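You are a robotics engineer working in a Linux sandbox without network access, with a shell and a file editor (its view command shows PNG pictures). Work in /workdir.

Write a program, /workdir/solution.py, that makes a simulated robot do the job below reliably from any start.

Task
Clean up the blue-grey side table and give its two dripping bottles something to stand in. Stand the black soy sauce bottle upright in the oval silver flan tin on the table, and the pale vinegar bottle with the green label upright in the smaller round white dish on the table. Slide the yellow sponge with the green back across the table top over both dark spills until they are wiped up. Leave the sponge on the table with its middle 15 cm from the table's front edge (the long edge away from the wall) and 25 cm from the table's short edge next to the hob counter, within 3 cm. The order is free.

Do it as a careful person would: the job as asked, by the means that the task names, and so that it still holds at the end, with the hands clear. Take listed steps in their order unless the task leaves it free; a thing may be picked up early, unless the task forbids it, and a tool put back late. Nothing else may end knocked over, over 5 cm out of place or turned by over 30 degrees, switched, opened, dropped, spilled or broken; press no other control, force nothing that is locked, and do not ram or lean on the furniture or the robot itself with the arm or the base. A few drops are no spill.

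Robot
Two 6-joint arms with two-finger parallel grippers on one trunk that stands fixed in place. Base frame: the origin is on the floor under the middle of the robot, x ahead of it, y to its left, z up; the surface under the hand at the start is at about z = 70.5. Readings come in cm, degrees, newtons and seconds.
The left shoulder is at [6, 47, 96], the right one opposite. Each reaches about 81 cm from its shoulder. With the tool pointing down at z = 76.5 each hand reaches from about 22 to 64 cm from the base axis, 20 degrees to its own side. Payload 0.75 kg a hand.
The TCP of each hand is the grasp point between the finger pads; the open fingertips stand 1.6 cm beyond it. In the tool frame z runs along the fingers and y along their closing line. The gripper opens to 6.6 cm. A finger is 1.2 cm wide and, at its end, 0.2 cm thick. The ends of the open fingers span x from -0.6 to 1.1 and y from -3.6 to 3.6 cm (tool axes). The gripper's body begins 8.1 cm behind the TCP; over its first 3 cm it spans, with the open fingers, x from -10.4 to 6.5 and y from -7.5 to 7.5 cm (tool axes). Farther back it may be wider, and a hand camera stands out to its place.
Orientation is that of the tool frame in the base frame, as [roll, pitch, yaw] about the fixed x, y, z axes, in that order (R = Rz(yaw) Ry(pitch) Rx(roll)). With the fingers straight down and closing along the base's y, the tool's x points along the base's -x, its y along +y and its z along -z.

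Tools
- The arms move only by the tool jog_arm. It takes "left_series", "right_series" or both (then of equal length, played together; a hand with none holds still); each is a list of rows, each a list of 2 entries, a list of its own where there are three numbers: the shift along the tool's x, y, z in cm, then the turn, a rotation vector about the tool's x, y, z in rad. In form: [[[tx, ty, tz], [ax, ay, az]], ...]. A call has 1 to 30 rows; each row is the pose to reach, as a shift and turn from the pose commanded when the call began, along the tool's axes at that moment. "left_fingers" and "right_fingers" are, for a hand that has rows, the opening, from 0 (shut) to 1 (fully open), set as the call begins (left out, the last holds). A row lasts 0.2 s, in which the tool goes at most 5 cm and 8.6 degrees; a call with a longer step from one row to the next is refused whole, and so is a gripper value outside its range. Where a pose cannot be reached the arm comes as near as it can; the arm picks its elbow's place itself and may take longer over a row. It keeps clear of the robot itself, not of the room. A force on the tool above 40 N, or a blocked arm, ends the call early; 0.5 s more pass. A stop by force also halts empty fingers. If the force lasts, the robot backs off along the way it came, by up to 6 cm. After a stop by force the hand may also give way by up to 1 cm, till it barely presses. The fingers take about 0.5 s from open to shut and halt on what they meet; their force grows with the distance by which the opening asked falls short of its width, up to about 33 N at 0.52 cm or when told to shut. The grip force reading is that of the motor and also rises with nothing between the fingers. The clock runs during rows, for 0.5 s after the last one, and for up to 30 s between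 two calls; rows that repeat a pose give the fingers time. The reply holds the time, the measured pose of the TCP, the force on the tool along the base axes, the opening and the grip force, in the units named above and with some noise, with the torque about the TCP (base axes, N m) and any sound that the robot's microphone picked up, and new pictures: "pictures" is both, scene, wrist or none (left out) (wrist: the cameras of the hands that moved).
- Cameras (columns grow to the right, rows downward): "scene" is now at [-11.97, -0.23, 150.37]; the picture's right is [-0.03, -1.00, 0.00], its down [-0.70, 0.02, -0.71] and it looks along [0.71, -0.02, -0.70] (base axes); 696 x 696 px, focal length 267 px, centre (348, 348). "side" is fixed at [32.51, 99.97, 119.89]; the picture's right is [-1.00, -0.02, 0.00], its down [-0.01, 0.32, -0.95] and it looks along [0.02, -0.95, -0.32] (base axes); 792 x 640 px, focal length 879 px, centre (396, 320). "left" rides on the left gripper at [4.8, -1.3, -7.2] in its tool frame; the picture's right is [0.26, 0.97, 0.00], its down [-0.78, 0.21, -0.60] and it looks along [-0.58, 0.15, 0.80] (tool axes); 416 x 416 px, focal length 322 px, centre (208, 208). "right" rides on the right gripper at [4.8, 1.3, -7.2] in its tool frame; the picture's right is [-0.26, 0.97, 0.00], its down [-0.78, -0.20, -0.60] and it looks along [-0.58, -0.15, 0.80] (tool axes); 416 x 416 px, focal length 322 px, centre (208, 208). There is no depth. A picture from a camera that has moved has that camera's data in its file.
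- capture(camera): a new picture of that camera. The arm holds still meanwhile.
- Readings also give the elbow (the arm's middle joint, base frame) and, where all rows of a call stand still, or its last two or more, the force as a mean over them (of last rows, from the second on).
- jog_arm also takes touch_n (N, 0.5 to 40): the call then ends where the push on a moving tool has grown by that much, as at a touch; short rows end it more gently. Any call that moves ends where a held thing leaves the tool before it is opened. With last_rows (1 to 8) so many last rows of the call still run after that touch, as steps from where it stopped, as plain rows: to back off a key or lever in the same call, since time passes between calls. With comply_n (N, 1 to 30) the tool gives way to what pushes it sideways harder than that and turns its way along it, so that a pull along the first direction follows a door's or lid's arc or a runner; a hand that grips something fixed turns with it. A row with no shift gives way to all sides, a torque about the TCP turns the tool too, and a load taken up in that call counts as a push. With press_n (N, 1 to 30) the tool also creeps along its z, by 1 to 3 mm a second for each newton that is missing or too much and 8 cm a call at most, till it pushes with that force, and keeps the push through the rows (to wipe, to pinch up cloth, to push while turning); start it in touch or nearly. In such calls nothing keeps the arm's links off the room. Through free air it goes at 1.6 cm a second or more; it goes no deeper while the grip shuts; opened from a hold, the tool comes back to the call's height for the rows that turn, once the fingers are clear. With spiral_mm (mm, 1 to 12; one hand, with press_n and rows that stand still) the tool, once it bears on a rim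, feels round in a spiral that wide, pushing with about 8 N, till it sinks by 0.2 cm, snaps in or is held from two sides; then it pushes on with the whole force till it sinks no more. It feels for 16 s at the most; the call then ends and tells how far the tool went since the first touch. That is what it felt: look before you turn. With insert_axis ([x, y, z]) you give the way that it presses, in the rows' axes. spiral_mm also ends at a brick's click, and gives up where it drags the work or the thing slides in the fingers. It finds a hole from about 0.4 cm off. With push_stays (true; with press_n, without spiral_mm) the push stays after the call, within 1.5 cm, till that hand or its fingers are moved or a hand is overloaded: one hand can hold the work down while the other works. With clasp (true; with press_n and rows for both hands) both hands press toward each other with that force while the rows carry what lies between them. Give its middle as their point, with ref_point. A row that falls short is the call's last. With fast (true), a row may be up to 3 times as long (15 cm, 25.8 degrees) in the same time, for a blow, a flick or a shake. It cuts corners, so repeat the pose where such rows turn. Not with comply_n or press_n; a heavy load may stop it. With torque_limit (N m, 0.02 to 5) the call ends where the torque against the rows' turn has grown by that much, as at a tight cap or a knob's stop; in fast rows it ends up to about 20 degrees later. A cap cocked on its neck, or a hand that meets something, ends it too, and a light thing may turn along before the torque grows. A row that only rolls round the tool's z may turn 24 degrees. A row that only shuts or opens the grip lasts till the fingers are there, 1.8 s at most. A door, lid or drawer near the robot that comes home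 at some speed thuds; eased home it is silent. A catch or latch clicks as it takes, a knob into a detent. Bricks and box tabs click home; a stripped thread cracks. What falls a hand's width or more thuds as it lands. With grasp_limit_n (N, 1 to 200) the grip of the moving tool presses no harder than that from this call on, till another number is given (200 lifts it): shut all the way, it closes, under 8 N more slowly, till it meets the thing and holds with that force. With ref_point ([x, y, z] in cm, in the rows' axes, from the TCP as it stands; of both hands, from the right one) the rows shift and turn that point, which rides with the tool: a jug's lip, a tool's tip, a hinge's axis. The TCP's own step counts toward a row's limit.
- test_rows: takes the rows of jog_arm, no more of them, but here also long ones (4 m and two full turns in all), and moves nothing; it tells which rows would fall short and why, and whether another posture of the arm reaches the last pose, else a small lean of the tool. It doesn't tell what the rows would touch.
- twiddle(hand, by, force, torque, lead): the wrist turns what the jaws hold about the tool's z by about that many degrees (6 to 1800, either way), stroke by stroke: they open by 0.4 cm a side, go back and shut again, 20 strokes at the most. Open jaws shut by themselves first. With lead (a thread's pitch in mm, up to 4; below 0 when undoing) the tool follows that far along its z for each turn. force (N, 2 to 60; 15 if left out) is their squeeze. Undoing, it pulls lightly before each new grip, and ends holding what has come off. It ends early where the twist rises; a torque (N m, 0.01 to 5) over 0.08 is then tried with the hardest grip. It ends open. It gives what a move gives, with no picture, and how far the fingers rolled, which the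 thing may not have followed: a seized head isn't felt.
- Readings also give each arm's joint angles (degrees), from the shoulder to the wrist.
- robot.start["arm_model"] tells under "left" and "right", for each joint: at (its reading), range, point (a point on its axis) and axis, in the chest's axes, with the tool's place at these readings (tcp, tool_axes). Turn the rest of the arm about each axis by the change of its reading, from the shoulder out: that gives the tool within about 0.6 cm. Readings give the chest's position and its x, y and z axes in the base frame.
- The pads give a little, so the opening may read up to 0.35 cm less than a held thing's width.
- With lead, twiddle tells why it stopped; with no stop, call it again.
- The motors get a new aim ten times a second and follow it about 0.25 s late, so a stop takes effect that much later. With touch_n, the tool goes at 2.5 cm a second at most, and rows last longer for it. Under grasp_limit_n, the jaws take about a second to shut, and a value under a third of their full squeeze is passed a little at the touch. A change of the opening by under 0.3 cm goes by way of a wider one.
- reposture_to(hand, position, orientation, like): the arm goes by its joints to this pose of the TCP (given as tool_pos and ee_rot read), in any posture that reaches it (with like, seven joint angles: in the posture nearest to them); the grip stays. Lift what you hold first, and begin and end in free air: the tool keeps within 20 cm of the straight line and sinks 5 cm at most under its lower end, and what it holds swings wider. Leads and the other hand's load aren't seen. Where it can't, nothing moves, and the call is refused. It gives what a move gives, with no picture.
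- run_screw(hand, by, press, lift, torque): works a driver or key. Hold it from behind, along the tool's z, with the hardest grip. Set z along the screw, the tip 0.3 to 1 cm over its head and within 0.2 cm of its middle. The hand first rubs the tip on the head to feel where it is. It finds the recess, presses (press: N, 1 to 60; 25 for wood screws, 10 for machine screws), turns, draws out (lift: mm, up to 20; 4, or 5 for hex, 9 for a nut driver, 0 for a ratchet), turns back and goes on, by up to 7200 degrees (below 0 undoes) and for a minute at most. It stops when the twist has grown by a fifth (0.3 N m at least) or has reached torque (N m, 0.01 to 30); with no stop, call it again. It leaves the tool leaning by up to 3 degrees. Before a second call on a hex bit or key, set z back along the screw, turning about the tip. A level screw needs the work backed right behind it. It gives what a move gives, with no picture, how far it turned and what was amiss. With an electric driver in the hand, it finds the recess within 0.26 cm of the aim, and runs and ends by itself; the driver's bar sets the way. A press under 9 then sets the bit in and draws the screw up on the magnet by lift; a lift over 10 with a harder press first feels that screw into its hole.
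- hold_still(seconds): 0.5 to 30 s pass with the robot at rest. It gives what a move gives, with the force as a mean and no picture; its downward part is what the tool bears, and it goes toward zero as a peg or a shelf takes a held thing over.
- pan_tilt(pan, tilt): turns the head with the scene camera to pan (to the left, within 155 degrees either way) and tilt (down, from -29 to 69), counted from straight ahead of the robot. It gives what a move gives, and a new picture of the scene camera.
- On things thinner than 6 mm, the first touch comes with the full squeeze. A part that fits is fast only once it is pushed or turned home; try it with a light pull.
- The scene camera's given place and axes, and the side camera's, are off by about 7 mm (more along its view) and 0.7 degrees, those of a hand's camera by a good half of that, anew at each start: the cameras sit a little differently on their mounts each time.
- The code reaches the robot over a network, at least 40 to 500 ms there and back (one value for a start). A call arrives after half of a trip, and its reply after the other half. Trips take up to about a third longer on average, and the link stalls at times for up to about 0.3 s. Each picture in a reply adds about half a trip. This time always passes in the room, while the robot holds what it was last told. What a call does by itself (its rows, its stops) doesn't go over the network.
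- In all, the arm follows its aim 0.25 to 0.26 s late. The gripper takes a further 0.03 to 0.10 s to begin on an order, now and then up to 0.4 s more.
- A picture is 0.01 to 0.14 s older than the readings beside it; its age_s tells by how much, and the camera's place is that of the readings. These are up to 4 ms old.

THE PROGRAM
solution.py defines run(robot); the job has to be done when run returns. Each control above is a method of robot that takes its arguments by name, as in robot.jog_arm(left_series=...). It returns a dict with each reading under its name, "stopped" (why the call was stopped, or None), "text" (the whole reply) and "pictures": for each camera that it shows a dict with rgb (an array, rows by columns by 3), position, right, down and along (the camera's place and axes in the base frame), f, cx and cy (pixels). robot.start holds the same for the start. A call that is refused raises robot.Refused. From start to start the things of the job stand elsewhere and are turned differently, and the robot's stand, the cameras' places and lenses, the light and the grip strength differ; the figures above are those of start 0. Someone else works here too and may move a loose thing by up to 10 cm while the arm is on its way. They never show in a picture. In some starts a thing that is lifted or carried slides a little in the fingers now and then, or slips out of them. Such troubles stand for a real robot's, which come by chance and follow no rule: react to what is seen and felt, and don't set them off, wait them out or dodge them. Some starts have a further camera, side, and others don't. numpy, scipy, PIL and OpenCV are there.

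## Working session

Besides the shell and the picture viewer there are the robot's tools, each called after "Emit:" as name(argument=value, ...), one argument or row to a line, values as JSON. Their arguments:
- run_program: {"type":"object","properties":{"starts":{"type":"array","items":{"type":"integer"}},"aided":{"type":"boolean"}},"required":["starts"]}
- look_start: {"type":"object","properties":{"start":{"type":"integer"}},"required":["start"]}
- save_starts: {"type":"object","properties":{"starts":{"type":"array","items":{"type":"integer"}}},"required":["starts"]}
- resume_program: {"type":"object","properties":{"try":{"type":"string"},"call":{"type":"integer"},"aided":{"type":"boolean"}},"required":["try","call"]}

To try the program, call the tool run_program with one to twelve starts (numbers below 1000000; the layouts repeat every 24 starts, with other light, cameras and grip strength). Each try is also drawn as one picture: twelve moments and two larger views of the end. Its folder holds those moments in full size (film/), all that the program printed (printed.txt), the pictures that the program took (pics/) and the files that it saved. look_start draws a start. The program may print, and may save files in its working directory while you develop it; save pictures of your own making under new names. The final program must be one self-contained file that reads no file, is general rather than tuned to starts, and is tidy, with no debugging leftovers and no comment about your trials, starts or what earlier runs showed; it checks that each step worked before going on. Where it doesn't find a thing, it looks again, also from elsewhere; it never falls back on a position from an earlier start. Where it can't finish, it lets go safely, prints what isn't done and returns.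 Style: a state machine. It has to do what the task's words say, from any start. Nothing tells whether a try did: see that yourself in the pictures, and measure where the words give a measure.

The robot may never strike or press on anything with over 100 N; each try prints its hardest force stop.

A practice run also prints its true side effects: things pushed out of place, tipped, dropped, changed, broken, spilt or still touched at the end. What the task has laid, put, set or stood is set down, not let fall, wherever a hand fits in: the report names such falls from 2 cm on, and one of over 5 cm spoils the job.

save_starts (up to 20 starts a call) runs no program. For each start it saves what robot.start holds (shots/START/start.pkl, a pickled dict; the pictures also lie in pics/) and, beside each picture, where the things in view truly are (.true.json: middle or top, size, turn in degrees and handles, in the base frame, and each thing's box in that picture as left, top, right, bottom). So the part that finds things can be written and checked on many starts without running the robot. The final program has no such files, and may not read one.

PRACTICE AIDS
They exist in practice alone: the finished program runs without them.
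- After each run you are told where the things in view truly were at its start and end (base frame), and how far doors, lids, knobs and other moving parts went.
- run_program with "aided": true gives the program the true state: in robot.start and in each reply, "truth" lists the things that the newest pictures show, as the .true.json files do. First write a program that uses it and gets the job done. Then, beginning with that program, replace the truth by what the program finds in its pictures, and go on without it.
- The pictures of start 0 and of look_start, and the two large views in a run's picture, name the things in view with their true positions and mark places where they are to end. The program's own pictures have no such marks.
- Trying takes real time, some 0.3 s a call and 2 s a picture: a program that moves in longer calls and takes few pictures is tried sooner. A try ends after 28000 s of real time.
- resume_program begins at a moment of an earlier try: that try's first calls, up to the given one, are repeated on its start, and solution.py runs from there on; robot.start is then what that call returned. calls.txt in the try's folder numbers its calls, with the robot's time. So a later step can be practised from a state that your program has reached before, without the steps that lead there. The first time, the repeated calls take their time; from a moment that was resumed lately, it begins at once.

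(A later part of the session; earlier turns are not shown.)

```bash
cd /workdir; cat parts/20_outlines.py parts/30_table.py
```

```text
# ---------------------------------------------------------------- outlines, as seen from `eye`

def table_outline(eye):
    a, b, c, d = box(TABLE_DEPTH / 2, TABLE_LENGTH / 2 - TABLE_BEVEL, [0])
    middle = np.zeros(3)
    return [Edge("cool", 0.08, np.linspace(a, b, 110)[2:-2], middle),
            Edge("cool", 0.1, np.linspace(b, c, 90)[2:-2], middle),
            Edge("light", 0.12, np.linspace(d, a, 90)[2:-2], middle)]


def flanks(eye, tone, contrast, radius, low, high, count):
    """The two side lines of an upright cylinder."""
    half_arc = np.degrees(np.arccos(min(radius / norm(eye[:2]), 1.0)))
    axis = np.linspace(low, high, count)[:, None] * UP
    return [Edge(tone, contrast, axis + side, axis) for side in ellipse(radius, radius, 0, 2, heading(eye), half_arc)]


def bottle_outline(name, eye):
    def band(tone, contrast, level, side):
        points = ellipse(BOTTLE_RADIUS, BOTTLE_RADIUS, level, 20, heading(eye), 62)
        return Edge(tone, contrast, points, points + 0.2 * side * UP)

    if name == "soy":
        return [band("light", 0.3, LABEL_LOW, 1), band("light", 0.3, LABEL_HIGH, -1),
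                *flanks(eye, "warm", 0.2, BOTTLE_RADIUS, LABEL_LOW + 0.5, LABEL_HIGH - 1, 16),
                *flanks(eye, "dark", 0.15, BOTTLE_RADIUS, LABEL_HIGH + 0.8, 14.5, 5)]
    return [band("dark green", 0.25, LABEL_LOW, 1), band("dark green", 0.25, LABEL_HIGH, -1),
            *flanks(eye, "yellow", 0.12, BOTTLE_RADIUS - 0.05, LABEL_HIGH + 0.3, 12.8, 4),
            Edge("yellow", 0.12, ellipse(2.9, 2.9, 13.0, 16, heading(eye) + 180, 85), 13.0 * UP),
            Edge("yellow", 0.12, ellipse(3.05, 3.05, 0.25, 16, heading(eye), 80), 0.25 * UP)]


def cap_outline(level, eye):
    """The red cap, its middle `level` above the origin."""
    edges = flanks(eye, "red", 0.15, CAP_RADIUS, level - 0.5, level + 0.5, 8)
    half_arc = np.degrees(np.arccos(min(CAP_RADIUS / norm(eye[:2]), 1.0)))
    for side in (-1, 1):
        z = level + side * CAP_HEIGHT / 2
        face_shows = side * (eye[2] - z) > 0
        arc = (heading(eye) + 180, 160 - half_arc) if face_shows else (heading(eye), max(half_arc - 20, 5))
        edges.append(Edge("red", 0.15, ellipse(CAP_RADIUS - 0.04, CAP_RADIUS - 0.04, z, 14, *arc), level * UP))
    return edges


def capped_bottle_outline(name, eye):
    return bottle_outline(name, eye) + cap_outline(CAP_LEVEL, eye)


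def vessel_outline(name, eye):
    vessel = VESSELS[name]
    return [Edge("warm", 0.1, ellipse(*vessel[:3], 64), vessel.height * UP)]


def sponge_outline(eye):
    corners = box(SPONGE_LENGTH / 2, SPONGE_WIDTH / 2, [0])
    edges = []
    for a, b in zip(corners, np.roll(corners, 1, 0)):
        side = np.linspace(a, b, int(3 * norm(a - b)))[3:-3]
        middle = (a + b) / 2
        level = SPONGE_PAD_LEVEL if (eye - middle) @ middle > 0 else SPONGE_HEIGHT - 0.1
        edges.append(Edge("green", 0.1, side + level * UP, SPONGE_HEIGHT * UP))
    return edges


def finger_corners(side):
    """An open finger's outline in the tool frame: up its pad, across its tip, down its back."""
    return np.array([[-0.65, 3.35, -2.4], [-0.05, 3.35, 1.6], [1.05, 3.35, 1.6], [1.13, 4.68, -0.23]]) * [1, side, 1]


def finger_outline(eye):
    edges = []
    for side in (-1, 1):
        corners = finger_corners(side)
        for a, b, count in zip(corners, corners[1:], (40, 16, 28)):
            edges.append(Edge("dark", 0.12, np.linspace(a, b, count)[2:-2], corners.mean(0)))
    return edges


# ---------------------------------------------------------------- what is on the table

CELL, STAIN_CELL = 0.5, 0.25
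SPILL_COUNT = 2


def top_down_grid(pose, half_x, half_y, cell=CELL):
    xs, ys = np.meshgrid(np.arange(-half_x, half_x + 0.01, cell), np.arange(-half_y, half_y + 0.01, cell), indexing="ij")
    return pose.world(np.stack([xs, ys, 0 * xs], -1))


def overhead(view, image, grid):
    return sample(image.astype(np.float32), view.project(grid))


def locate_table(view, hidden):
    """The pose of the table's top, x toward the wall, or None."""
    light = view.tones["light"]
    plain = (light > 0.6) & (light < 1.7) & (np.abs(view.tones["warm"]) < 0.2 * light)
    guesses = []
    for yaw in range(-24, 25, 4):
        grid = top_down_grid(Pose(np.array([60.0, 0.0, TABLE_Z]), turn(yaw * UP)), 65, 95, 1.0)
        top = overhead(view, plain, grid) * view.inside(view.project(grid))
        kernel = np.pad(np.ones((int(TABLE_DEPTH) + 1, int(TABLE_LENGTH) - 1), np.float32), 4, constant_values=-1)
        kernel[8:-8, 8:-8] = kernel[:8] = 0
        score = cv2.filter2D(top, -1, kernel, borderType=cv2.BORDER_CONSTANT)
        guesses.append((score.max(), Pose(grid[np.unravel_index(score.argmax(), score.shape)], turn(yaw * UP))))
    hidden = hidden | grow(view.colour("green"), 3)
    fits = []
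    for _, pose in sorted(guesses, key=lambda guess: -guess[0])[:3]:
        sliding = freedom([5, 5, 0], [0, 0, 5])
        camera_play = freedom([0, 0, 0.6], [0.5, 0.5, 0], view.camera.pos - pose.pos)
        pose = fit_outline(view, table_outline, pose, sliding, 0, (9, 7), hidden, 5).pose
        fits.append(fit_outline(view, table_outline, pose, np.vstack([sliding, camera_play]), 0, (6, 4, 2, 2), hidden))
    fit = best_fit(fits)
    if fit.seen < 0.5 or fit.support < 0.5:
        return None
    mark = view.on_level(view.project(fit.pose.world(MARK)), TABLE_Z)
    return Pose(mark, turn(fit.pose.yaw * UP)) @ Pose(-MARK)


def bodies_of(name, pose):
    """A thing as convex bodies, each given by its points."""
    def round_body(*rings):
        return pose.world(np.vstack([ellipse(radius, radius, z, 16) for radius, z in rings]))

    if name in VESSEL_OF:
        shoulder = 15.2 if name == "soy" else 12.7
        return [round_body((BOTTLE_RADIUS, 0), (BOTTLE_RADIUS, shoulder), (1.3, shoulder + 3.3)),
                round_body((CAP_RADIUS, shoulder), (CAP_RADIUS, BOTTLE_HEIGHT))]
    if name == "spare bottle":
        return [round_body((SPARE_BOTTLE_RADIUS, 0), (SPARE_BOTTLE_RADIUS, 11), (1.5, SPARE_BOTTLE_HEIGHT))]
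    if name in VESSELS:
        a, b, height, _ = VESSELS[name]
        return [pose.world(np.vstack([ellipse(a + 0.2, b + 0.2, height, 24), ellipse(a - 0.5, b - 0.5, 0, 24)]))]
    if name == "sponge":
        return [pose.world(box(SPONGE_LENGTH / 2, SPONGE_WIDTH / 2, [0, SPONGE_HEIGHT]))]
    return [pose.world(box(CADDY_DEPTH / 2 + 1, CADDY_LENGTH / 2 + 1, [0, CADDY_HEIGHT]))]


def posts_of(name, pose):
    """A thing as upright cylinders: rows of x, y, top and radius."""
    if name in VESSEL_OF:
        posts = [(0, 0, 5, BOTTLE_RADIUS), (0, 0, 17, BOTTLE_RADIUS), (0, 0, BOTTLE_HEIGHT, CAP_RADIUS + 0.2)]
    elif name == "spare bottle":
        posts = [(0, 0, 14, SPARE_BOTTLE_RADIUS), (0, 0, SPARE_BOTTLE_HEIGHT, 2.0)]
    elif name in VESSELS:
        a, b, height, _ = VESSELS[name]
        posts = [(x, 0, height, b + 0.1) for x in {b - a, 0, a - b}]
    elif name == "sponge":
        posts = [(x, y, SPONGE_HEIGHT, 1.8) for x in (-3, 0, 3) for y in (-1.5, 1.5)]
    else:
        posts = [(x, y, CADDY_HEIGHT, 3.2) for x in (-2.5, 2.5) for y in np.linspace(-8.5, 8.5, 5)]
    posts = np.array(posts, float)
    return np.column_stack([pose.world(posts[:, :3]), posts[:, 3]])


def top_looks(colour, view, name, pose, hidden):
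    """Whether what shows of a flat thing's top has mostly this colour."""
    body = bodies_of(name, pose)[0]
    top = view.cover(body[body[:, 2] > body[:, 2].mean()]) & ~hidden
    return top.any() and view.colour(colour)[top].mean() > 0.55


def stains(view, table, hidden):
    """Patches that are darker and browner than the table around them; shadows are bluer."""
    grid = top_down_grid(table, TABLE_DEPTH / 2 - 1, TABLE_LENGTH / 2 - 2, STAIN_CELL)
    rgb = overhead(view, view.rgb, grid)
    around = cv2.medianBlur(np.uint8(np.clip(rgb * 100, 0, 255)), 61) / 100
    red, _, blue = np.moveaxis(rgb / np.maximum(around, 0.75), -1, 0)
    stained = (blue < 0.65) & (red > 1.1 * blue + 0.02)
    stained &= (overhead(view, hidden, grid) == 0) & view.inside(view.project(grid))
    return [grid[cells[:, 1], cells[:, 0]] for cells in blobs(stained, 8)]


def film_contrast(view, spill):
    """How much the colour still changes across the border that a spill had."""
    middle, ways = spill.mean(0), ellipse(1, 1, 0, 36)
    border = middle + ways * np.max((spill - middle) @ ways.T, 0)[:, None]
    inner, outer = (sum(sample(view.rgb, view.project(border + side * step * ways)) for step in (0.7, 1.0, 1.3))
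                    for side in (-1, 1))
    return np.abs(np.median(inner / np.maximum(outer, 1e-3), 0) - 1).max()


class Table:
    """The table and the latest knowledge of what stands on it."""

    def __init__(self, pose):
        self.pose, self.mark = pose, pose.world(MARK)
        self.grid = top_down_grid(pose, TABLE_DEPTH / 2, TABLE_LENGTH / 2)
        self.things = {}
        self.rim_seen = dict.fromkeys(VESSELS, 0.0)
        self.spills, self.wiped = [], []

    def imagine(self, name, point):
        """The same table with one thing moved."""
        table = copy(self)
        table.things = {**self.things, name: Pose(point)}
        return table

    def inset(self, points):
        """How far points lie inside the table's edges."""
        return np.min([TABLE_DEPTH / 2, TABLE_LENGTH / 2] - np.abs(self.pose.local(points)[..., :2]), -1)

    def posts(self, *without):
        posts = [posts_of(name, pose) for name, pose in self.things.items() if name not in without]
        return np.vstack(posts + [np.empty((0, 4))])

    def clearance(self, balls, *without):
        """The least gap between the balls and the things on the table or the robot's deck."""
        posts = self.posts(*without)
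        across = np.column_stack([norm(balls[:, None, :2] - posts[:, :2]) - posts[:, 3], balls[:, 0] - DECK_FRONT])
        above = balls[:, 2:3] - np.append(posts[:, 2], DECK_TOP)
        return np.min(np.hypot(np.maximum(across, 0), np.maximum(above, 0)) - balls[:, 3:])

    def spots(self, near, spacing):
        points = top_down_grid(self.pose, TABLE_DEPTH / 2 - 7, TABLE_LENGTH / 2 - 10, spacing).reshape(-1, 3)
        return points[np.argsort(sum(norm(points - point) for point in near))]

    def free_spots(self, name, near, spacing=3):
        """Places where a thing can be put down, the nearest first."""
        spots = [at_height(near, TABLE_Z), *self.spots([near], spacing)]
        return [spot for spot in spots if self.inset(spot) > 5 and self.clearance(np.append(spot, 0)[None], name) > 7]

    def covered(self, view, *names):
        bodies = [body for name in names if name in self.things for body in bodies_of(name, self.things[name])]
        return grow(view.cover(*bodies), 2)

    def screened(self, view, name, point):
        """The pixels covered by the other bottles that stand nearer to the camera than a point."""
        def distance(place):
            return norm((place - view.camera.pos)[:2])

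        bottles = {*VESSEL_OF, "spare bottle"} & self.things.keys() - {name}
        return self.covered(view, *(other for other in bottles if distance(self.things[other].pos) < distance(point) - 2))

    def holds(self, vessel, bottle):
        if vessel not in self.things or bottle not in self.things:
            return False
        foot = self.things[vessel].local(self.things[bottle].pos)
        return bool(norm(foot[:2] / (np.array(VESSELS[vessel][:2]) - BOTTLE_RADIUS + 1.2)) < 1)

    def placed(self, bottle):
        return self.holds(VESSEL_OF[bottle], bottle) and lean_of(self.things[bottle].rot[:, 2]) < 5.5

    def sponge_at_mark(self):
        return "sponge" in self.things and norm(self.things["sponge"].pos - self.mark) < 1.7

    def spills_wiped(self):
        return len(self.wiped) == SPILL_COUNT

    def jobs(self):
        """The things that still have to be handled."""
        sponge = [] if self.spills_wiped() and self.sponge_at_mark() else ["sponge"]
        return sponge + [bottle for bottle in VESSEL_OF if not self.placed(bottle)]

    def goal(self, name):
        """Where a thing has to end, or None while its vessel has not been found."""
        if name == "sponge":
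            return self.mark
        return self.things[VESSEL_OF[name]].pos if VESSEL_OF[name] in self.things else None

    def missing(self):
        names = [name for name in (*VESSEL_OF, *VESSELS, "sponge") if name not in self.things]
        return names + ["spill"] * (SPILL_COUNT - len(self.spills) - len(self.wiped))

    def survey(self, view, hidden, held=None):
        """Bring everything up to date but the held thing; `hidden` masks the robot."""
        self.find_clutter(view)
        hidden = hidden | self.covered(view, held)
        for name in VESSEL_OF:
            if name != held:
                self.find_bottle(view, name, hidden)
        hidden = hidden | self.covered(view, *VESSEL_OF, "spare bottle")
        if held != "sponge":
            self.find_sponge(view, hidden)
        hidden = hidden | self.covered(view, "sponge")
        self.find_vessels(view, hidden, held)
        if "spill" in self.missing():
            self.find_spills(view, hidden | self.covered(view, *VESSELS, "caddy"))

    def record(self, name, fit, view, outline, hidden):
        """Take a good fit; without one, keep the last place only while it is out of sight."""
        out_of_sight = name in self.things and trace(view, outline, self.things[name], hidden)[1] < 0.6
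        if fit.support > 0.65 and fit.seen > (0.6 if out_of_sight else 0.3):
            self.things[name] = fit.pose
        elif not out_of_sight:
            self.things.pop(name, None)

    def find_clutter(self, view):
        for pixels in blobs(view.colour("yellow"), 15):
            cap = view.on_level(pixels.mean(0), TABLE_Z + SPARE_BOTTLE_HEIGHT - 0.8)
            label = view.project(at_height(cap, TABLE_Z) + np.linspace(1, 8, 12)[:, None] * UP)
            if self.inset(cap) > 0 and np.sum(sample(view.tones["cool"], label) > 0.5) >= 3:
                self.things["spare bottle"] = Pose(at_height(cap, TABLE_Z))
        for pixels in blobs(view.colour("green"), 800)[:1]:
            lowest = [(column, pixels[pixels[:, 0] == column, 1].max()) for column in np.unique(pixels[:, 0])]
            x, y, _ = self.pose.local(view.on_level(lowest, TABLE_Z)).T
            ends = np.percentile(y[x < np.median(x) + 1.5], [0, 100])
            if ends[1] - ends[0] > 0.75 * CADDY_LENGTH or "caddy" not in self.things:
                self.things["caddy"] = self.pose @ Pose(np.array([np.median(x) + CADDY_DEPTH / 2, ends.mean(), 0]))

    def bottle_guesses(self, view):
        """A bottle under each red cap: on the table, or with its foot in a vessel close by."""
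        for pixels in blobs(view.colour("red"), 15)[:6]:
            cap = view.on_level(pixels.mean(0), TABLE_Z + CAP_LEVEL)
            if self.inset(cap) > -2:
                yield Pose(at_height(cap, TABLE_Z))
            for name in VESSELS.keys() & self.things.keys():
                axis = unit(cap - self.things[name].pos)
                if lean_of(axis) < 25:
                    yield Pose(self.things[name].pos, tilted_to(axis))

    def seat_at(self, point):
        return sum(VESSELS[name].seat for name in VESSELS.keys() & self.things.keys()
                   if norm((point - self.things[name].pos)[:2]) < 4.5)

    def find_bottle(self, view, name, hidden):
        fits = []
        for guess in [*self.bottle_guesses(view), *filter(None, [self.things.get(name)])]:
            seat = self.seat_at(guess.pos)
            pose = Pose(at_height(guess.pos, TABLE_Z + seat), guess.rot)
            mask = hidden | self.screened(view, name, pose.pos)
            moves = freedom([2, 2, 0], [4, 4, 0] if seat else [1, 1, 0], CAP_LEVEL * UP)
            pose = fit_outline(view, partial(capped_bottle_outline, name), pose, moves, 0, (6, 4, 2, 2), mask).pose
            body = fit_outline(view, partial(bottle_outline, name), pose, freedom([0.05] * 3), 0, (2,), mask)
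            fits.append(body._replace(pose=pose))
        if name in self.things:
            hidden = hidden | self.screened(view, name, self.things[name].pos)
        self.record(name, best_fit(fits), view, partial(bottle_outline, name), hidden)

    def placements(self, view, outline, hidden, yaws):
        """The likeliest poses on the table of a thing whose outline lies at one height."""
        edges = outline(100 * UP)
        points = np.vstack([edge.points for edge in edges])
        inward = np.vstack([unit(np.cross(UP, np.gradient(edge.points, axis=0))) for edge in edges])
        inward *= -np.sign(np.sum(inward * points, 1))[:, None]
        grid = self.grid + points[0, 2] * UP
        valid = (overhead(view, hidden, grid) == 0) * view.inside(view.project(grid))
        slope = np.stack(np.gradient(overhead(view, view.tones[edges[0].tone], grid)), -1)
        slope /= np.hypot(norm(slope), edges[0].contrast / 2)[..., None]
        evidence = np.pad(np.insert(slope, 2, -0.5, -1) * valid[..., None], ((16, 16), (16, 16), (0, 0)))
        scores = np.zeros((len(yaws), *valid.shape))
        for score, yaw in zip(scores, yaws):
            cells = np.round(points @ turn(-yaw * UP) / CELL).astype(int) + 16
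            for (i, j, _), normal in zip(cells, inward @ turn(-yaw * UP)):
                score += evidence[i:i + len(score), j:j + len(score[0])] @ (normal + UP) / len(points)
        poses = []
        while scores.max() > 0.02 and len(poses) < 4:
            k, i, j = np.unravel_index(scores.argmax(), scores.shape)
            poses.append(Pose(self.grid[i, j], self.pose.rot @ turn(yaws[k] * UP)))
            scores[:, norm(self.grid - self.grid[i, j]) < 5] = 0
        return poses

    def find_sponge(self, view, hidden):
        guesses = self.placements(view, sponge_outline, hidden, range(0, 180, 10))
        moves = freedom([1, 1, 0], [0, 0, 10])
        fit = best_fit(fit_outline(view, sponge_outline, pose, moves, hidden=hidden)
                       for pose in guesses if top_looks("green", view, "sponge", pose, hidden))
        self.record("sponge", fit, view, sponge_outline, hidden)

    def vessel_options(self, view, name, hidden, held):
        """The places where a vessel may be, each with a score; the fit is None for 'nowhere'."""
        outline = partial(vessel_outline, name)
        moves = freedom([1, 1, 0], [0, 0, 10 * (name == "tin")])
        standing = [bottle for bottle in VESSEL_OF if bottle != held and bottle in self.things]
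        options = [(0.0, None)]
        guesses = self.placements(view, outline, hidden, range(0, 180, 15) if name == "tin" else [0])
        if name in self.things:
            guesses.append(self.things[name])
            seen = trace(view, outline, self.things[name], hidden)[1]
            if seen < 0.25 or any(self.holds(name, bottle) for bottle in standing):
                options.append((0.01, Fit(self.things[name], 0.0, 0.0)))
        for guess in guesses:
            fit = fit_outline(view, outline, guess, moves, hidden=hidden)
            empty = all(norm((fit.pose.pos - self.things[bottle].pos)[:2]) > 5.8 for bottle in standing)
            if empty and fit.support > 0.7 and fit.seen > 0.2 and top_looks("beige", view, name, fit.pose, hidden):
                options.append((fit.seen * (fit.support - 0.6) + 0.05 * self.unmoved(name, fit.pose), fit))
        return options

    def unmoved(self, name, pose):
        return name in self.things and norm(pose.pos - self.things[name].pos) < 0.5

    def find_vessels(self, view, hidden, held):
        pairs = product(*(self.vessel_options(view, name, hidden, held) for name in VESSELS))
        apart = [(a + b, (tin, dish)) for (a, tin), (b, dish) in pairs
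                 if tin is None or dish is None or norm(tin.pose.pos - dish.pose.pos) > 6.5]
        for name, fit in zip(VESSELS, max(apart, key=lambda pair: pair[0])[1]):
            if fit is None:
                self.things.pop(name, None)
            elif fit.seen >= self.rim_seen[name] or not self.unmoved(name, fit.pose):
                self.things[name], self.rim_seen[name] = fit.pose, fit.seen

    def find_spills(self, view, hidden):
        for patch in stains(view, self.pose, hidden):
            known = any(norm(patch.mean(0) - spill.mean(0)) < 5 for spill in self.spills + self.wiped)
            if "spill" in self.missing() and not known and len(patch) * STAIN_CELL ** 2 > 14:
                self.spills.append(patch)

    def inspect_spills(self, view, hidden):
        """Count as wiped each spill whose place is in sight and shows neither stain nor film."""
        hidden = hidden | self.covered(view, *self.things)
        patches, spills, self.spills = stains(view, self.pose, grow(hidden, 3)), self.spills, []
        for spill in spills:
            left = [patch for patch in patches if norm(patch[:, None] - spill[::4]).min() < 1]
            out_of_sight = sample(hidden.astype(np.float32), view.project(spill)).mean() > 0.5
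            if left or out_of_sight or film_contrast(view, spill) > 0.13:
                self.spills.append(np.vstack([spill, *left]))
            else:
                self.wiped.append(spill)
```

```bash
cd /workdir; cat parts/40_arm.py parts/50_hand.py
```

```text
# ---------------------------------------------------------------- the arms

UPPER_ARM, FOREARM, HAND_LENGTH, WRIST_REACH = 30.59, 30.0, 20.0, 56.0
FULL_OPENING = 6.6
TRANSIT_Z = TABLE_Z + BOTTLE_HEIGHT + 10
# Per joint from the shoulder out: N m per degree, and degrees lost to friction and to gravity.
STIFFNESS = np.array([0.75, 4.6, 4.0, 0.17, 0.65, 0.17])
FRICTION = np.array([0.2, 0.9, 0.4, 0.4, 0.25, 0.4])
DROOP = np.array([0.0, -1.4, -0.2, 0.0, 0.1, 0.0])
DROOP_PER_METRE = np.array([0.0, 4.0, 2.0, 0.0, 2.0, 0.0])


class Setback(Exception):
    """A step did not work out; the program recovers and looks again."""


def hand_rotation(azimuth, pitch=90.0):
    """The fingers point `pitch` below the horizontal and close across `azimuth`."""
    return turn(azimuth * UP) @ turn([0, 90 + pitch, 0])


def pitch_of(hand):
    return lean_of(hand.rot[:, 2]) - 90


def above(pose):
    return Pose(at_height(pose.pos, max(pose.pos[2], TRANSIT_Z)), pose.rot)


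def hand_balls(opening):
    """The hand as balls in the tool frame: rows of x, y, z and radius."""
    finger = ((0.5, 0.1, 1.0, 0.6), (0.4, 1.0, -1.5, 1.3), (0.3, 1.5, -4.8, 2.5))
    balls = [(x, side * (opening / 2 + y), z, radius) for x, y, z, radius in finger for side in (-1, 1)]
    balls += [(0, y, -9.5, 2.8) for y in np.linspace(-5.2, 5.2, 5)]
    balls += [(5.4, y, -8.2, 1.9) for y in (-1.3, 1.3)]
    return np.array(balls + [(-8.0, 0, -12.7, 3.3), (-2, 0, -13, 4), (0, 0, -17, 3.8), (0, 0, -HAND_LENGTH, 4)])


class Arm:
    """One arm. It takes and gives true poses and leads its soft joints so that they get there."""

    def __init__(self, robot, name):
        self.robot, self.name = robot, name
        chest = Pose(np.array(robot.start["chest position"]), np.array(robot.start["chest axes"]).T)
        self.shoulder = chest.world(robot.start["arm_model"][name]["point"][1])
        self.friction, self.droop = FRICTION.copy(), DROOP.copy()
        self.load = 0.0
        self.error = Pose(np.zeros(3))
        self.read(robot.start)
        self.command, self.command_known = self.resting_command(), False
        self.home = self.raised(20, 26)

    def read(self, reply):
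        rot = Rotation.from_euler("xyz", reply[f"{self.name}_ee_rot"], degrees=True).as_matrix()
        self.reading = Pose(np.array(reply[f"{self.name}_tool_pos"], float), rot)
        self.width, self.squeeze = reply[f"{self.name}_width"], reply[f"{self.name}_grip_force"]
        self.angles = list(reply[f"{self.name}_joint angles"])

    def resting_command(self):
        """The command under which the hand stays where it is and presses on nothing."""
        return self.pose_at(self.joints(self.reading) - self.sag(self.reading))

    def raised(self, inward, distance):
        """A pose high above everything, fingers down, at an angle toward the robot's middle."""
        azimuth = -np.sign(self.shoulder[1]) * inward
        return Pose(at_height(self.shoulder + distance * turn(azimuth * UP)[:, 0], TRANSIT_Z + 5), hand_rotation(azimuth))

    def bearing(self, point):
        return heading(point - self.shoulder)

    def with_error(self, pose, sign):
        plane = turn(self.bearing(pose.pos) * UP)
        return Pose(pose.pos + sign * self.error.pos, turn(sign * plane @ turn_vector(self.error.rot)) @ pose.rot)

    @property
    def pose(self):
        return self.with_error(self.reading, 1)

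    @pose.setter
    def pose(self, seen):
        plane = turn(self.bearing(self.reading.pos) * UP)
        self.error = Pose(seen.pos - self.reading.pos, plane.T @ seen.rot @ self.reading.rot.T @ plane)

    def straightened(self, pose, about):
        """The pose turned about the vertical through a point until the fingers lie in the arm's plane."""
        for _ in range(3):
            aim = self.with_error(pose, -1)
            swing = turn(wrap(self.bearing(aim.pos) - heading(aim.rot[:, 2])) * UP)
            pose = Pose(about, swing) @ pose.shifted(-about)
        return pose

    def wrist(self, pose):
        return pose.world(-HAND_LENGTH * UP)

    def elbow(self, pose):
        waist, lift = self.joints(pose)[:2]
        return self.shoulder + turn(waist * UP) @ turn([0, lift, 0]) @ (UPPER_ARM * UP)

    def joints(self, pose):
        span = self.wrist(pose) - self.shoulder
        length = np.clip(norm(span), 1, UPPER_ARM + FOREARM - 0.01)
        lift = lean_of(unit(span)) - corner_angle(UPPER_ARM, length, FOREARM)
        fold = 180 - corner_angle(UPPER_ARM, FOREARM, length)
        rot = turn([0, -lift - fold, 0]) @ turn(-heading(span) * UP) @ pose.rot
        roll = wrap(heading(rot[:, 2]), 180)
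        rot = turn(-roll * UP) @ rot
        bend = heading(rot[[2, 0], 2])
        return np.array([heading(span), lift, fold, roll, bend, heading(turn([0, -bend, 0]) @ rot[:, 0])])

    def pose_at(self, joints):
        waist, lift, fold, roll, bend, twist = joints
        upper = turn(waist * UP) @ turn([0, lift, 0])
        lower = upper @ turn([0, fold, 0])
        hand = lower @ turn(roll * UP) @ turn([0, bend, 0]) @ turn(twist * UP)
        return Pose(self.shoulder + (UPPER_ARM * upper + FOREARM * lower + HAND_LENGTH * hand) @ UP, hand)

    def reaches(self, pose, spare=0.0):
        if not 14 < norm(self.wrist(pose) - self.shoulder) < WRIST_REACH - spare:
            return False
        _, lift, _, _, bend, twist = self.joints(pose)
        return lift < 78 and abs(bend) < 118 and abs(twist) < 160

    def drawn_in(self, pose):
        """The pose, moved level toward the shoulder if it is out of reach."""
        span = self.wrist(pose) - self.shoulder
        excess = norm(span[:2]) - np.sqrt((WRIST_REACH + 2) ** 2 - span[2] ** 2)
        return pose.shifted(-max(excess, 0) * unit(at_height(span, 0)))

    def balls(self, pose, opening=FULL_OPENING):
        """The hand and forearm as balls in the base frame."""
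        hand = hand_balls(opening)
        forearm = np.linspace(self.wrist(pose), self.elbow(pose), 8)[1:]
        return np.vstack([np.column_stack([pose.world(hand[:, :3]), hand[:, 3]]), np.insert(forearm, 3, 3.8, 1)])

    def sag(self, pose):
        outward = unit(at_height(self.wrist(pose) - self.shoulder, 0))
        levers = np.zeros(6)
        levers[[1, 2, 4]] = (pose.pos - [self.shoulder, self.elbow(pose), self.wrist(pose)]) @ outward / 100
        return self.droop + levers * (DROOP_PER_METRE + self.load / STIFFNESS)

    def between(self, start, end, pace):
        """Poses along a straight line, eased at both ends, about `pace` apart."""
        first, last = (turn(-self.bearing(pose.pos) * UP) @ pose.rot for pose in (start, end))
        spin = self.spin(end) - self.spin(start)
        tilt = turn_vector(last @ turn(-spin * UP) @ first.T)
        length = norm(end.pos - start.pos)
        count = int(max(length / pace, 2.2 * length ** 0.5, np.hypot(spin, norm(tilt)) / 4.5)) + 1
        poses = []
        for share in (1 - np.cos(np.linspace(0, np.pi, count + 1)[1:])) / 2:
            pos = start.pos + share * (end.pos - start.pos)
            poses.append(Pose(pos, turn(self.bearing(pos) * UP) @ turn(share * tilt) @ first @ turn(share * spin * UP)))
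        return poses

    def spin(self, pose):
        """How far the hand is turned about its fingers from the posture with a straight wrist."""
        return wrap(self.bearing(pose.pos) + 90 - heading(pose.rot[:, 1]))

    def move(self, *poses, pace=2.8, free=True):
        """Go through the poses on straight lines; `free` says that nothing is touched on arrival."""
        stops = [self.reading] + [self.with_error(pose, -1) for pose in poses]
        joints, sliding, commands = self.joints(self.reading), np.zeros(6), []
        for pose in (pose for leg in zip(stops, stops[1:]) for pose in self.between(*leg, pace)):
            before, joints = joints, self.joints(pose)
            sliding = np.clip(sliding + wrap(joints - before, 180) / (0.15 * FRICTION), -1, 1)
            commands.append(self.pose_at(joints - self.sag(pose) + sliding * self.friction))
        self.send(commands + commands[-1:])
        if free:
            miss = np.clip(wrap(self.joints(self.reading) - joints, 180), -1.5, 1.5) * (np.abs(sliding) > 0.9)
            miss[[3, 5]] *= abs(joints[4]) > 12
            self.droop += 0.6 * miss
            self.friction = np.clip(self.friction - 0.3 * sliding * miss, 0.4 * FRICTION, 1.8 * FRICTION)

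    def settle(self, pose, tolerance=0.15, pace=1.0):
        for _ in range(4):
            self.move(pose, pace=pace)
            if norm(self.pose.pos - pose.pos) < tolerance:
                return
        if norm(self.pose.pos - pose.pos) > 1.0:
            raise Setback(f"the {self.name} hand does not get where it is sent")

    def lower(self, pose, limit):
        """Go down from a pose in small steps until the hand stays behind because it is borne."""
        for depth in np.arange(0.8, limit + 0.8, 0.8):
            self.move(pose.shifted(-depth * UP), pace=0.4, free=False)
            if self.pose.pos[2] > pose.pos[2] - depth + 0.55:
                return
        raise Setback(f"nothing bears what the {self.name} hand sets down")

    def park(self):
        """Rise clear of everything and leave the scene camera's view, with the fingers open."""
        if norm(self.pose.pos - self.home.pos) > 5:
            self.move(self.drawn_in(above(self.pose)), self.home)
        self.error = Pose(self.error.pos)
        if self.width < FULL_OPENING - 0.3:
            self.grip(1)
        if not self.command_known:
            angles = Rotation.from_matrix(self.home.rot).as_euler("xyz", degrees=True)
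            self.command_known = True
            self.read(self.robot.reposture_to(hand=self.name, position=self.home.pos.tolist(),
                                              orientation=angles.tolist(), like=self.angles))
            self.command, self.friction, self.droop = self.home, FRICTION.copy(), DROOP.copy()

    def grip(self, opening):
        self.load = 0.0
        self.send([self.resting_command()] * 4, **{f"{self.name}_fingers": opening})

    def send(self, commands, **options):
        steps = []
        for start, end in zip([self.command] + commands, commands):
            shift, swing = end.pos - start.pos, turn_vector(end.rot @ start.rot.T)
            count = int(max(norm(shift) / 4.8, norm(swing) / 8.2)) + 1
            steps += [Pose(start.pos + s * shift, turn(s * swing) @ start.rot) for s in np.linspace(0, 1, count + 1)[1:]]
        while steps:
            rows, origin = [], self.command.inverse()
            while steps and len(rows) < 30 and (not rows or norm(rows[-1][1]) < 2.5):
                self.command = steps.pop(0)
                step = origin @ self.command
                rows.append([step.pos.tolist(), np.radians(turn_vector(step.rot)).tolist()])
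            reply = self.robot.jog_arm(**{f"{self.name}_series": rows}, **options)
            self.read(reply)
            if reply["stopped"]:
                self.command, self.command_known = self.resting_command(), False
                raise Setback(f"the {self.name} arm was stopped: {reply['stopped']}")


def robot_mask(view, arms):
    """The pixels of the scene camera that the robot's arms and deck cover."""
    balls = np.vstack([arm.balls(arm.pose, arm.width) for arm in arms])
    deck = view.cover(box(7, 70, [DECK_TOP]) + [DECK_FRONT - 9, 0, 0])
    black = np.zeros(view.shape, bool)
    for pixels in blobs(view.colour("black"), 2500):
        black[pixels[:, 1], pixels[:, 0]] = True
    return view.cover_balls(balls[:, :3], balls[:, 3]) | deck | grow(black & grow(deck, 18), 2)


class HandCamera:
    """A hand's camera. The open fingers in its picture show how it sits on the hand."""

    def __init__(self, robot, arm):
        self.robot, self.arm = robot, arm
        picture = robot.start["pictures"][arm.name]
        self.white = View(picture).white
        self.given_mount = arm.reading.inverse() @ View.given_camera(picture)
        self.mount, self.support = self.given_mount, 0.65
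        self.calibrate(picture)

    def calibrate(self, picture):
        view, moves = View(picture, self.given_mount, self.white), freedom([0.3] * 3, [0.3] * 3)
        guesses = [Pose(depth * self.given_mount.rot[:, 2]) for depth in (-0.7, 0, 0.7)]
        fit = best_fit(fit_outline(view, finger_outline, pose, moves, 35, (10, 6, 3, 2), slack=2) for pose in guesses)
        if fit.support > self.support:
            self.mount, self.support = fit.pose.inverse() @ self.given_mount, fit.support

    def look(self, shrink=1):
        """A new view, and the mask of the fingers in it."""
        picture = self.robot.capture(camera=self.arm.name)["pictures"][self.arm.name]
        self.arm.reading = View.given_camera(picture) @ self.given_mount.inverse()
        if self.support < 0.85 and self.arm.width > FULL_OPENING - 0.1:
            self.calibrate(picture)
        picture = {"rgb": cv2.resize(picture["rgb"], None, None, 1 / shrink, 1 / shrink, cv2.INTER_AREA),
                   **{key: picture[key] / shrink for key in ("f", "cx", "cy")}}
        view = View(picture, self.arm.pose @ self.mount, self.white)
        finger = np.vstack([box(0.7, 0.25, [1.75]) + [0.5, 0.15, 0], box(2.2, 1.9, [-4.5]) + [0.5, 1.8, 0]])
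        fingers = [self.arm.pose.world((finger + [0, self.arm.width / 2, 0]) * [1, side, 1]) for side in (-1, 1)]
        return view, grow(view.cover(*fingers), 4 // shrink)

    def sight(self, view, hidden, outline, known, guesses, moves):
        """Learn where the hand truly is from a thing whose place the scene camera has given."""
        fit = best_fit(fit_outline(view, outline, pose, moves, 0, (20, 12, 7, 4, 3), hidden, 2) for pose in guesses)
        if fit.support < 0.6 or fit.seen < 0.5:
            raise Setback("the hand's camera does not show the thing where it was")
        if norm(fit.pose.pos - known.pos) > 4.5 or norm(turn_vector(fit.pose.rot @ known.rot.T)) > 15:
            raise Setback("the thing is no longer where it was")
        self.arm.pose = known @ fit.pose.inverse() @ self.arm.pose

    def sight_cap(self, bottle):
        view, hidden = self.look()
        cap = bottle @ Pose(CAP_LEVEL * UP)
        guesses = [Pose(view.camera.pos + view.rays(pixels.mean(0)) * view.focal * (CAP_AREA / len(pixels)) ** 0.5, cap.rot)
                   for pixels in blobs(view.colour("red"), 500)]
        guesses = sorted(guesses, key=lambda pose: norm(pose.pos - cap.pos))[:1]
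        self.sight(view, hidden, partial(cap_outline, 0), cap, guesses, freedom([1.5] * 3, [4, 4, 0]))

    def sight_sponge(self, sponge):
        view, hidden = self.look()
        grid = top_down_grid(sponge, 10, 8.5) + SPONGE_HEIGHT * UP
        green = (overhead(view, view.colour("green"), grid) > 0.5) & view.inside(view.project(grid))
        guesses = [Pose(at_height(grid[cells[:, 1], cells[:, 0]].mean(0), TABLE_Z), sponge.rot) for cells in blobs(green, 60)]
        moves = freedom([1.5, 1.5, 0.3], [3, 3, 5], self.arm.pose.pos - sponge.pos)
        self.sight(view, hidden, sponge_outline, sponge, guesses, moves)

    def held_cap(self, expected):
        """Where the held cap is in the tool frame."""
        view, hidden = self.look()
        fit = fit_outline(view, partial(cap_outline, 0), self.arm.pose @ expected, freedom([0.5] * 3, [4, 4, 0]),
                          45, (16, 10, 6, 3), hidden, 3)
        if fit.support < 0.5 or fit.seen < 0.25:
            raise Setback("the hand's camera does not show the cap between the fingers")
        return self.arm.pose.local(fit.pose.pos)
```

```bash
cd /workdir; cat parts/60_plan.py
```

```text
# ---------------------------------------------------------------- planning

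class State(Enum):
    LOOK = auto()
    SEARCH = auto()
    CHOOSE = auto()
    DRAW_SPONGE = auto()
    TAKE_SPONGE = auto()
    WIPE = auto()
    LAY_SPONGE = auto()
    TAKE_BOTTLE = auto()
    CARRY_BOTTLE = auto()
    STAND_BOTTLE = auto()
    RECOVER = auto()
    LET_GO = auto()
    DONE = auto()


# `side` names the finger that goes down first beside the sponge.
Plan = namedtuple("Plan", "state thing arm grasp goal side", defaults=[0])

MARGINS = (2.5, 1.3, 0.2)
CARRY_HEIGHT, NECK_LEVEL, NECK_WIDTH = 4.5, 20.3, 2.5
PAD, FINGER_END = np.array([0.35, 0.0, -0.3]), np.array([1.05, 0.0, 1.6])
STAND_OFF = Pose(np.array([2.4, 0.0, -8.6]))
PINCH = 2.8
# The fingers barely span the sponge, so one goes down first, nudges it and lets the other follow.
# Rows of: shift toward that finger, height, and roll about its tip.
STRADDLE = ((1.0, 3.8, 20), (1.0, 1.1, 20), (-1.4, 1.1, 20), (-1.15, 1.1, 0), (-1.1, 0.0, 0))
UNSTRADDLE = ((-0.5, 0.2, 0), (-0.6, 1.1, 20), (0.7, 1.3, 20), (0.7, 4.5, 20))


def neck_grasp(arm, bottle, pitch):
    neck = bottle.world(NECK_LEVEL * UP)
    return Pose(neck, hand_rotation(arm.bearing(neck), pitch)) @ Pose(-PAD)


def fingertips_on(arm, point, pitch):
    """The hand with its fingertips on the back of a sponge that lies at a point."""
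    return Pose(point + SPONGE_HEIGHT * UP, hand_rotation(arm.bearing(point), pitch)) @ Pose(-FINGER_END)


def sponge_grip(pitch):
    """The hand's pose in the frame of the sponge that it holds."""
    return Pose(0.9 * UP, hand_rotation(0, pitch)) @ Pose(-FINGER_END)


def straddling(sponge, grip, side, steps):
    tip = grip.world(FINGER_END + [0, side * FULL_OPENING / 2, 0])
    return [sponge @ Pose(tip + [0, side * shift, height], turn([-side * roll, 0, 0])) @ Pose(-tip) @ grip
            for shift, height, roll in steps]


def facing(arm, point, swing=0.0):
    return Pose(point, turn((arm.bearing(point) + swing) * UP))


def line(start, end, spacing=2.0):
    return np.linspace(start, end, int(norm(end - start) / spacing) + 2)


def loaded_clearance(table, arm, hand, name, pose):
    """The clearance of a hand together with the thing that it holds."""
    posts = posts_of(name, pose)
    load = posts - np.outer(posts[:, 3], [0, 0, 1, 0]) * (name == "sponge")
    return table.clearance(np.vstack([arm.balls(hand, PINCH), load]), name)


def bottle_route(table, arm, name, pitch, goal, margin):
    """The points through which a bottle's foot is carried round the others to above a goal, or None."""
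    def clearance(point):
        bottle = Pose(at_height(point, TABLE_Z + CARRY_HEIGHT))
        hand = neck_grasp(arm, bottle, pitch)
        return loaded_clearance(table, arm, hand, name, bottle) if arm.reaches(hand, -3) else -np.inf

    @lru_cache(None)
    def free(x, y):
        return clearance((x, y)) > needed

    def passable(a, b):
        return all(free(round(x), round(y)) for x, y, _ in line(a, b))

    start = at_height(table.things[name].pos, TABLE_Z)
    if clearance(goal) < 0:
        return None
    needed = min(margin, max(clearance(start), 0) - 0.8, clearance(goal) - 0.8)
    routes = [[goal]] + [[via, goal] for via in table.spots([start, goal], 4)[:70]]
    for route in routes:
        if passable(route[0], start) and passable(route[0], goal):
            return [point + CARRY_HEIGHT * UP for point in route]
    return None


def strokes_over(spill, frame):
    """The sponge's poses to and fro across a spill, in two lanes."""
    low, high = frame.local(spill).min(0), frame.local(spill).max(0)
    lanes = (low[0] + SPONGE_LENGTH / 2 - 2.2, high[0] - SPONGE_LENGTH / 2 + 2.2)
    ends = (high[1] + 1.2, low[1] - 1.2)
    return [frame @ Pose(np.array([x, y, 0])) for x in lanes for y in ends * 2 + ends[:1]]


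def best_strokes(table, arm, grip, spill):
    """The clearance and the strokes of the roomiest way to wipe a spill."""
    best = (-np.inf, None)
    for swing in sorted(range(-70, 81, 10), key=abs):
        strokes = strokes_over(spill, facing(arm, spill.mean(0), swing))
        corners = strokes[:2] + strokes[-2:]
        if all(arm.reaches(pose @ grip, -1) for pose in corners):
            room = min(3.5, *(loaded_clearance(table, arm, pose @ grip, "sponge", pose) for pose in corners))
            if room > best[0]:
                best = (room, strokes)
    return best


class Planner:
    """Finds steps that are in reach, keep a margin from everything else and stay in the scene camera's view."""

    def __init__(self, arms, view, margin):
        self.arms, self.view, self.margin = arms, view, margin

    def allows(self, table, arm, name, poses):
        return (all(arm.reaches(pose, self.margin - MARGINS[0]) for pose in poses)
                and all(table.clearance(arm.balls(pose), name) > self.margin for pose in poses))

    def first_step(self, table, jobs):
        """The first step of an order in which all the jobs can be done."""
        for job in jobs:
            plan = self.sponge_step(table) if job == "sponge" else self.bottle_step(table, job, table.goal(job))
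            rest = [other for other in jobs if other != job]
            if plan and (not rest or self.first_step(table.imagine(job, table.goal(job)), rest)):
                return plan
        return None

    def room_making_step(self, table, jobs):
        """Moving a bottle to a free spot, after which all the jobs can be done."""
        moves = [(norm(spot - table.things[name].pos), name, spot) for name in jobs if name in VESSEL_OF
                 for spot in table.free_spots(name, table.things[name].pos, 8)[:20]]
        for _, name, spot in sorted(moves, key=lambda move: move[0]):
            plan = self.bottle_step(table, name, spot)
            if plan and self.first_step(table.imagine(name, spot), jobs):
                return plan
        return None

    def bottle_step(self, table, name, goal):
        bottle = table.things[name]
        arms = sorted(self.arms, key=lambda arm: max(norm(goal - arm.shoulder), norm(bottle.pos - arm.shoulder)))
        for arm, pitch in product(arms, (40, 48, 55, 32, 25, 18, 10)):
            grasp, release = neck_grasp(arm, bottle, pitch), neck_grasp(arm, Pose(goal), pitch)
            lifted, hover = grasp.shifted(CARRY_HEIGHT * UP), release.shifted(CARRY_HEIGHT * UP)
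            if (self.allows(table, arm, name, [hover, lifted, grasp @ STAND_OFF, grasp, release])
                    and self.in_sight(table, arm, name, hover, goal)
                    and bottle_route(table, arm, name, pitch, goal, self.margin)):
                return Plan(State.TAKE_BOTTLE, name, arm, grasp, goal)
        return None

    def in_sight(self, table, arm, name, hover, goal):
        """Whether the scene camera sees enough of a bottle held over its vessel, and of the rim."""
        if not table.seat_at(goal) or self.margin == MARGINS[-1]:
            return True
        view, vessel, balls = self.view, VESSEL_OF[name], arm.balls(hover, NECK_WIDTH)
        bottle = Pose(goal + CARRY_HEIGHT * UP)
        hidden = view.cover_balls(balls[:, :3], balls[:, 3]) | table.screened(view, name, goal)
        _, bottle_seen = trace(view, partial(bottle_outline, name), bottle, hidden)
        hidden |= table.imagine(name, bottle.pos).covered(view, name)
        _, rim_seen = trace(view, partial(vessel_outline, vessel), table.things[vessel], hidden)
        return bottle_seen > 0.5 and rim_seen > 0.3

    def sponge_step(self, table):
        arm = min(self.arms, key=lambda arm: norm(table.mark - arm.shoulder))
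        if table.spills_wiped():
            return self.drawing(table, arm, [table.mark]) or self.taking(table, arm, sponge_grip(70))
        gap = norm(table.things["sponge"].pos - table.mark)
        nearer = [spot for spot in [table.mark, *table.spots([table.mark], 6)[:20]] if norm(spot - table.mark) < gap - 4]
        for grip in map(sponge_grip, (70, 90)):
            if all(best_strokes(table, arm, grip, spill)[0] > self.margin - 0.5 for spill in table.spills):
                return self.taking(table, arm, grip) or self.drawing(table, arm, nearer)
        return None

    def taking(self, table, arm, grip):
        sponges = [table.things["sponge"] @ Pose(np.zeros(3), turn(flip * UP)) for flip in (0, 180)]
        sponges.sort(key=lambda sponge: abs(arm.spin(sponge @ grip)))
        rest = facing(arm, table.mark + CARRY_HEIGHT * UP) @ grip
        for sponge in sponges:
            grasp = sponge @ grip
            way = arm.between(grasp.shifted(CARRY_HEIGHT * UP), rest, 4)[::2]
            if abs(arm.spin(grasp)) > 115 or not self.allows(table, arm, "sponge", [grasp @ STAND_OFF, *way]):
                continue
            near_side = np.copysign(1, sponge.local(arm.shoulder)[1])
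            for side in (near_side, -near_side):
                if self.allows(table, arm, "sponge", straddling(sponge, grip, side, STRADDLE)):
                    return Plan(State.TAKE_SPONGE, "sponge", arm, grasp, table.mark, side)
        return None

    def drawing(self, table, arm, goals):
        sponge = table.things["sponge"]
        for pitch in (55, 65, 45, 35, 25):
            grasp = fingertips_on(arm, sponge.pos, pitch)
            if not self.allows(table, arm, "sponge", [grasp, grasp @ STAND_OFF]):
                continue
            for goal in goals:
                room = [loaded_clearance(table, arm, fingertips_on(arm, point, pitch), "sponge", Pose(point, sponge.rot))
                        for point in line(sponge.pos, goal)]
                if min(room) > min(self.margin - 1, room[0] - 0.3):
                    return Plan(State.DRAW_SPONGE, "sponge", arm, grasp, goal)
        return None


def next_step(table, arms, view, jobs):
    """The next step with the widest margin that lets all the jobs be done, else one of them."""
    for margin in MARGINS:
        planner = Planner(arms, view, margin)
        plan = planner.first_step(table, jobs)
        if not plan and margin != MARGINS[0]:
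            plan = planner.room_making_step(table, jobs)
        if plan:
            return plan
    if len(jobs) < 2:
        return None
    return next(filter(None, (next_step(table, arms, view, [job]) for job in jobs)), None)
```

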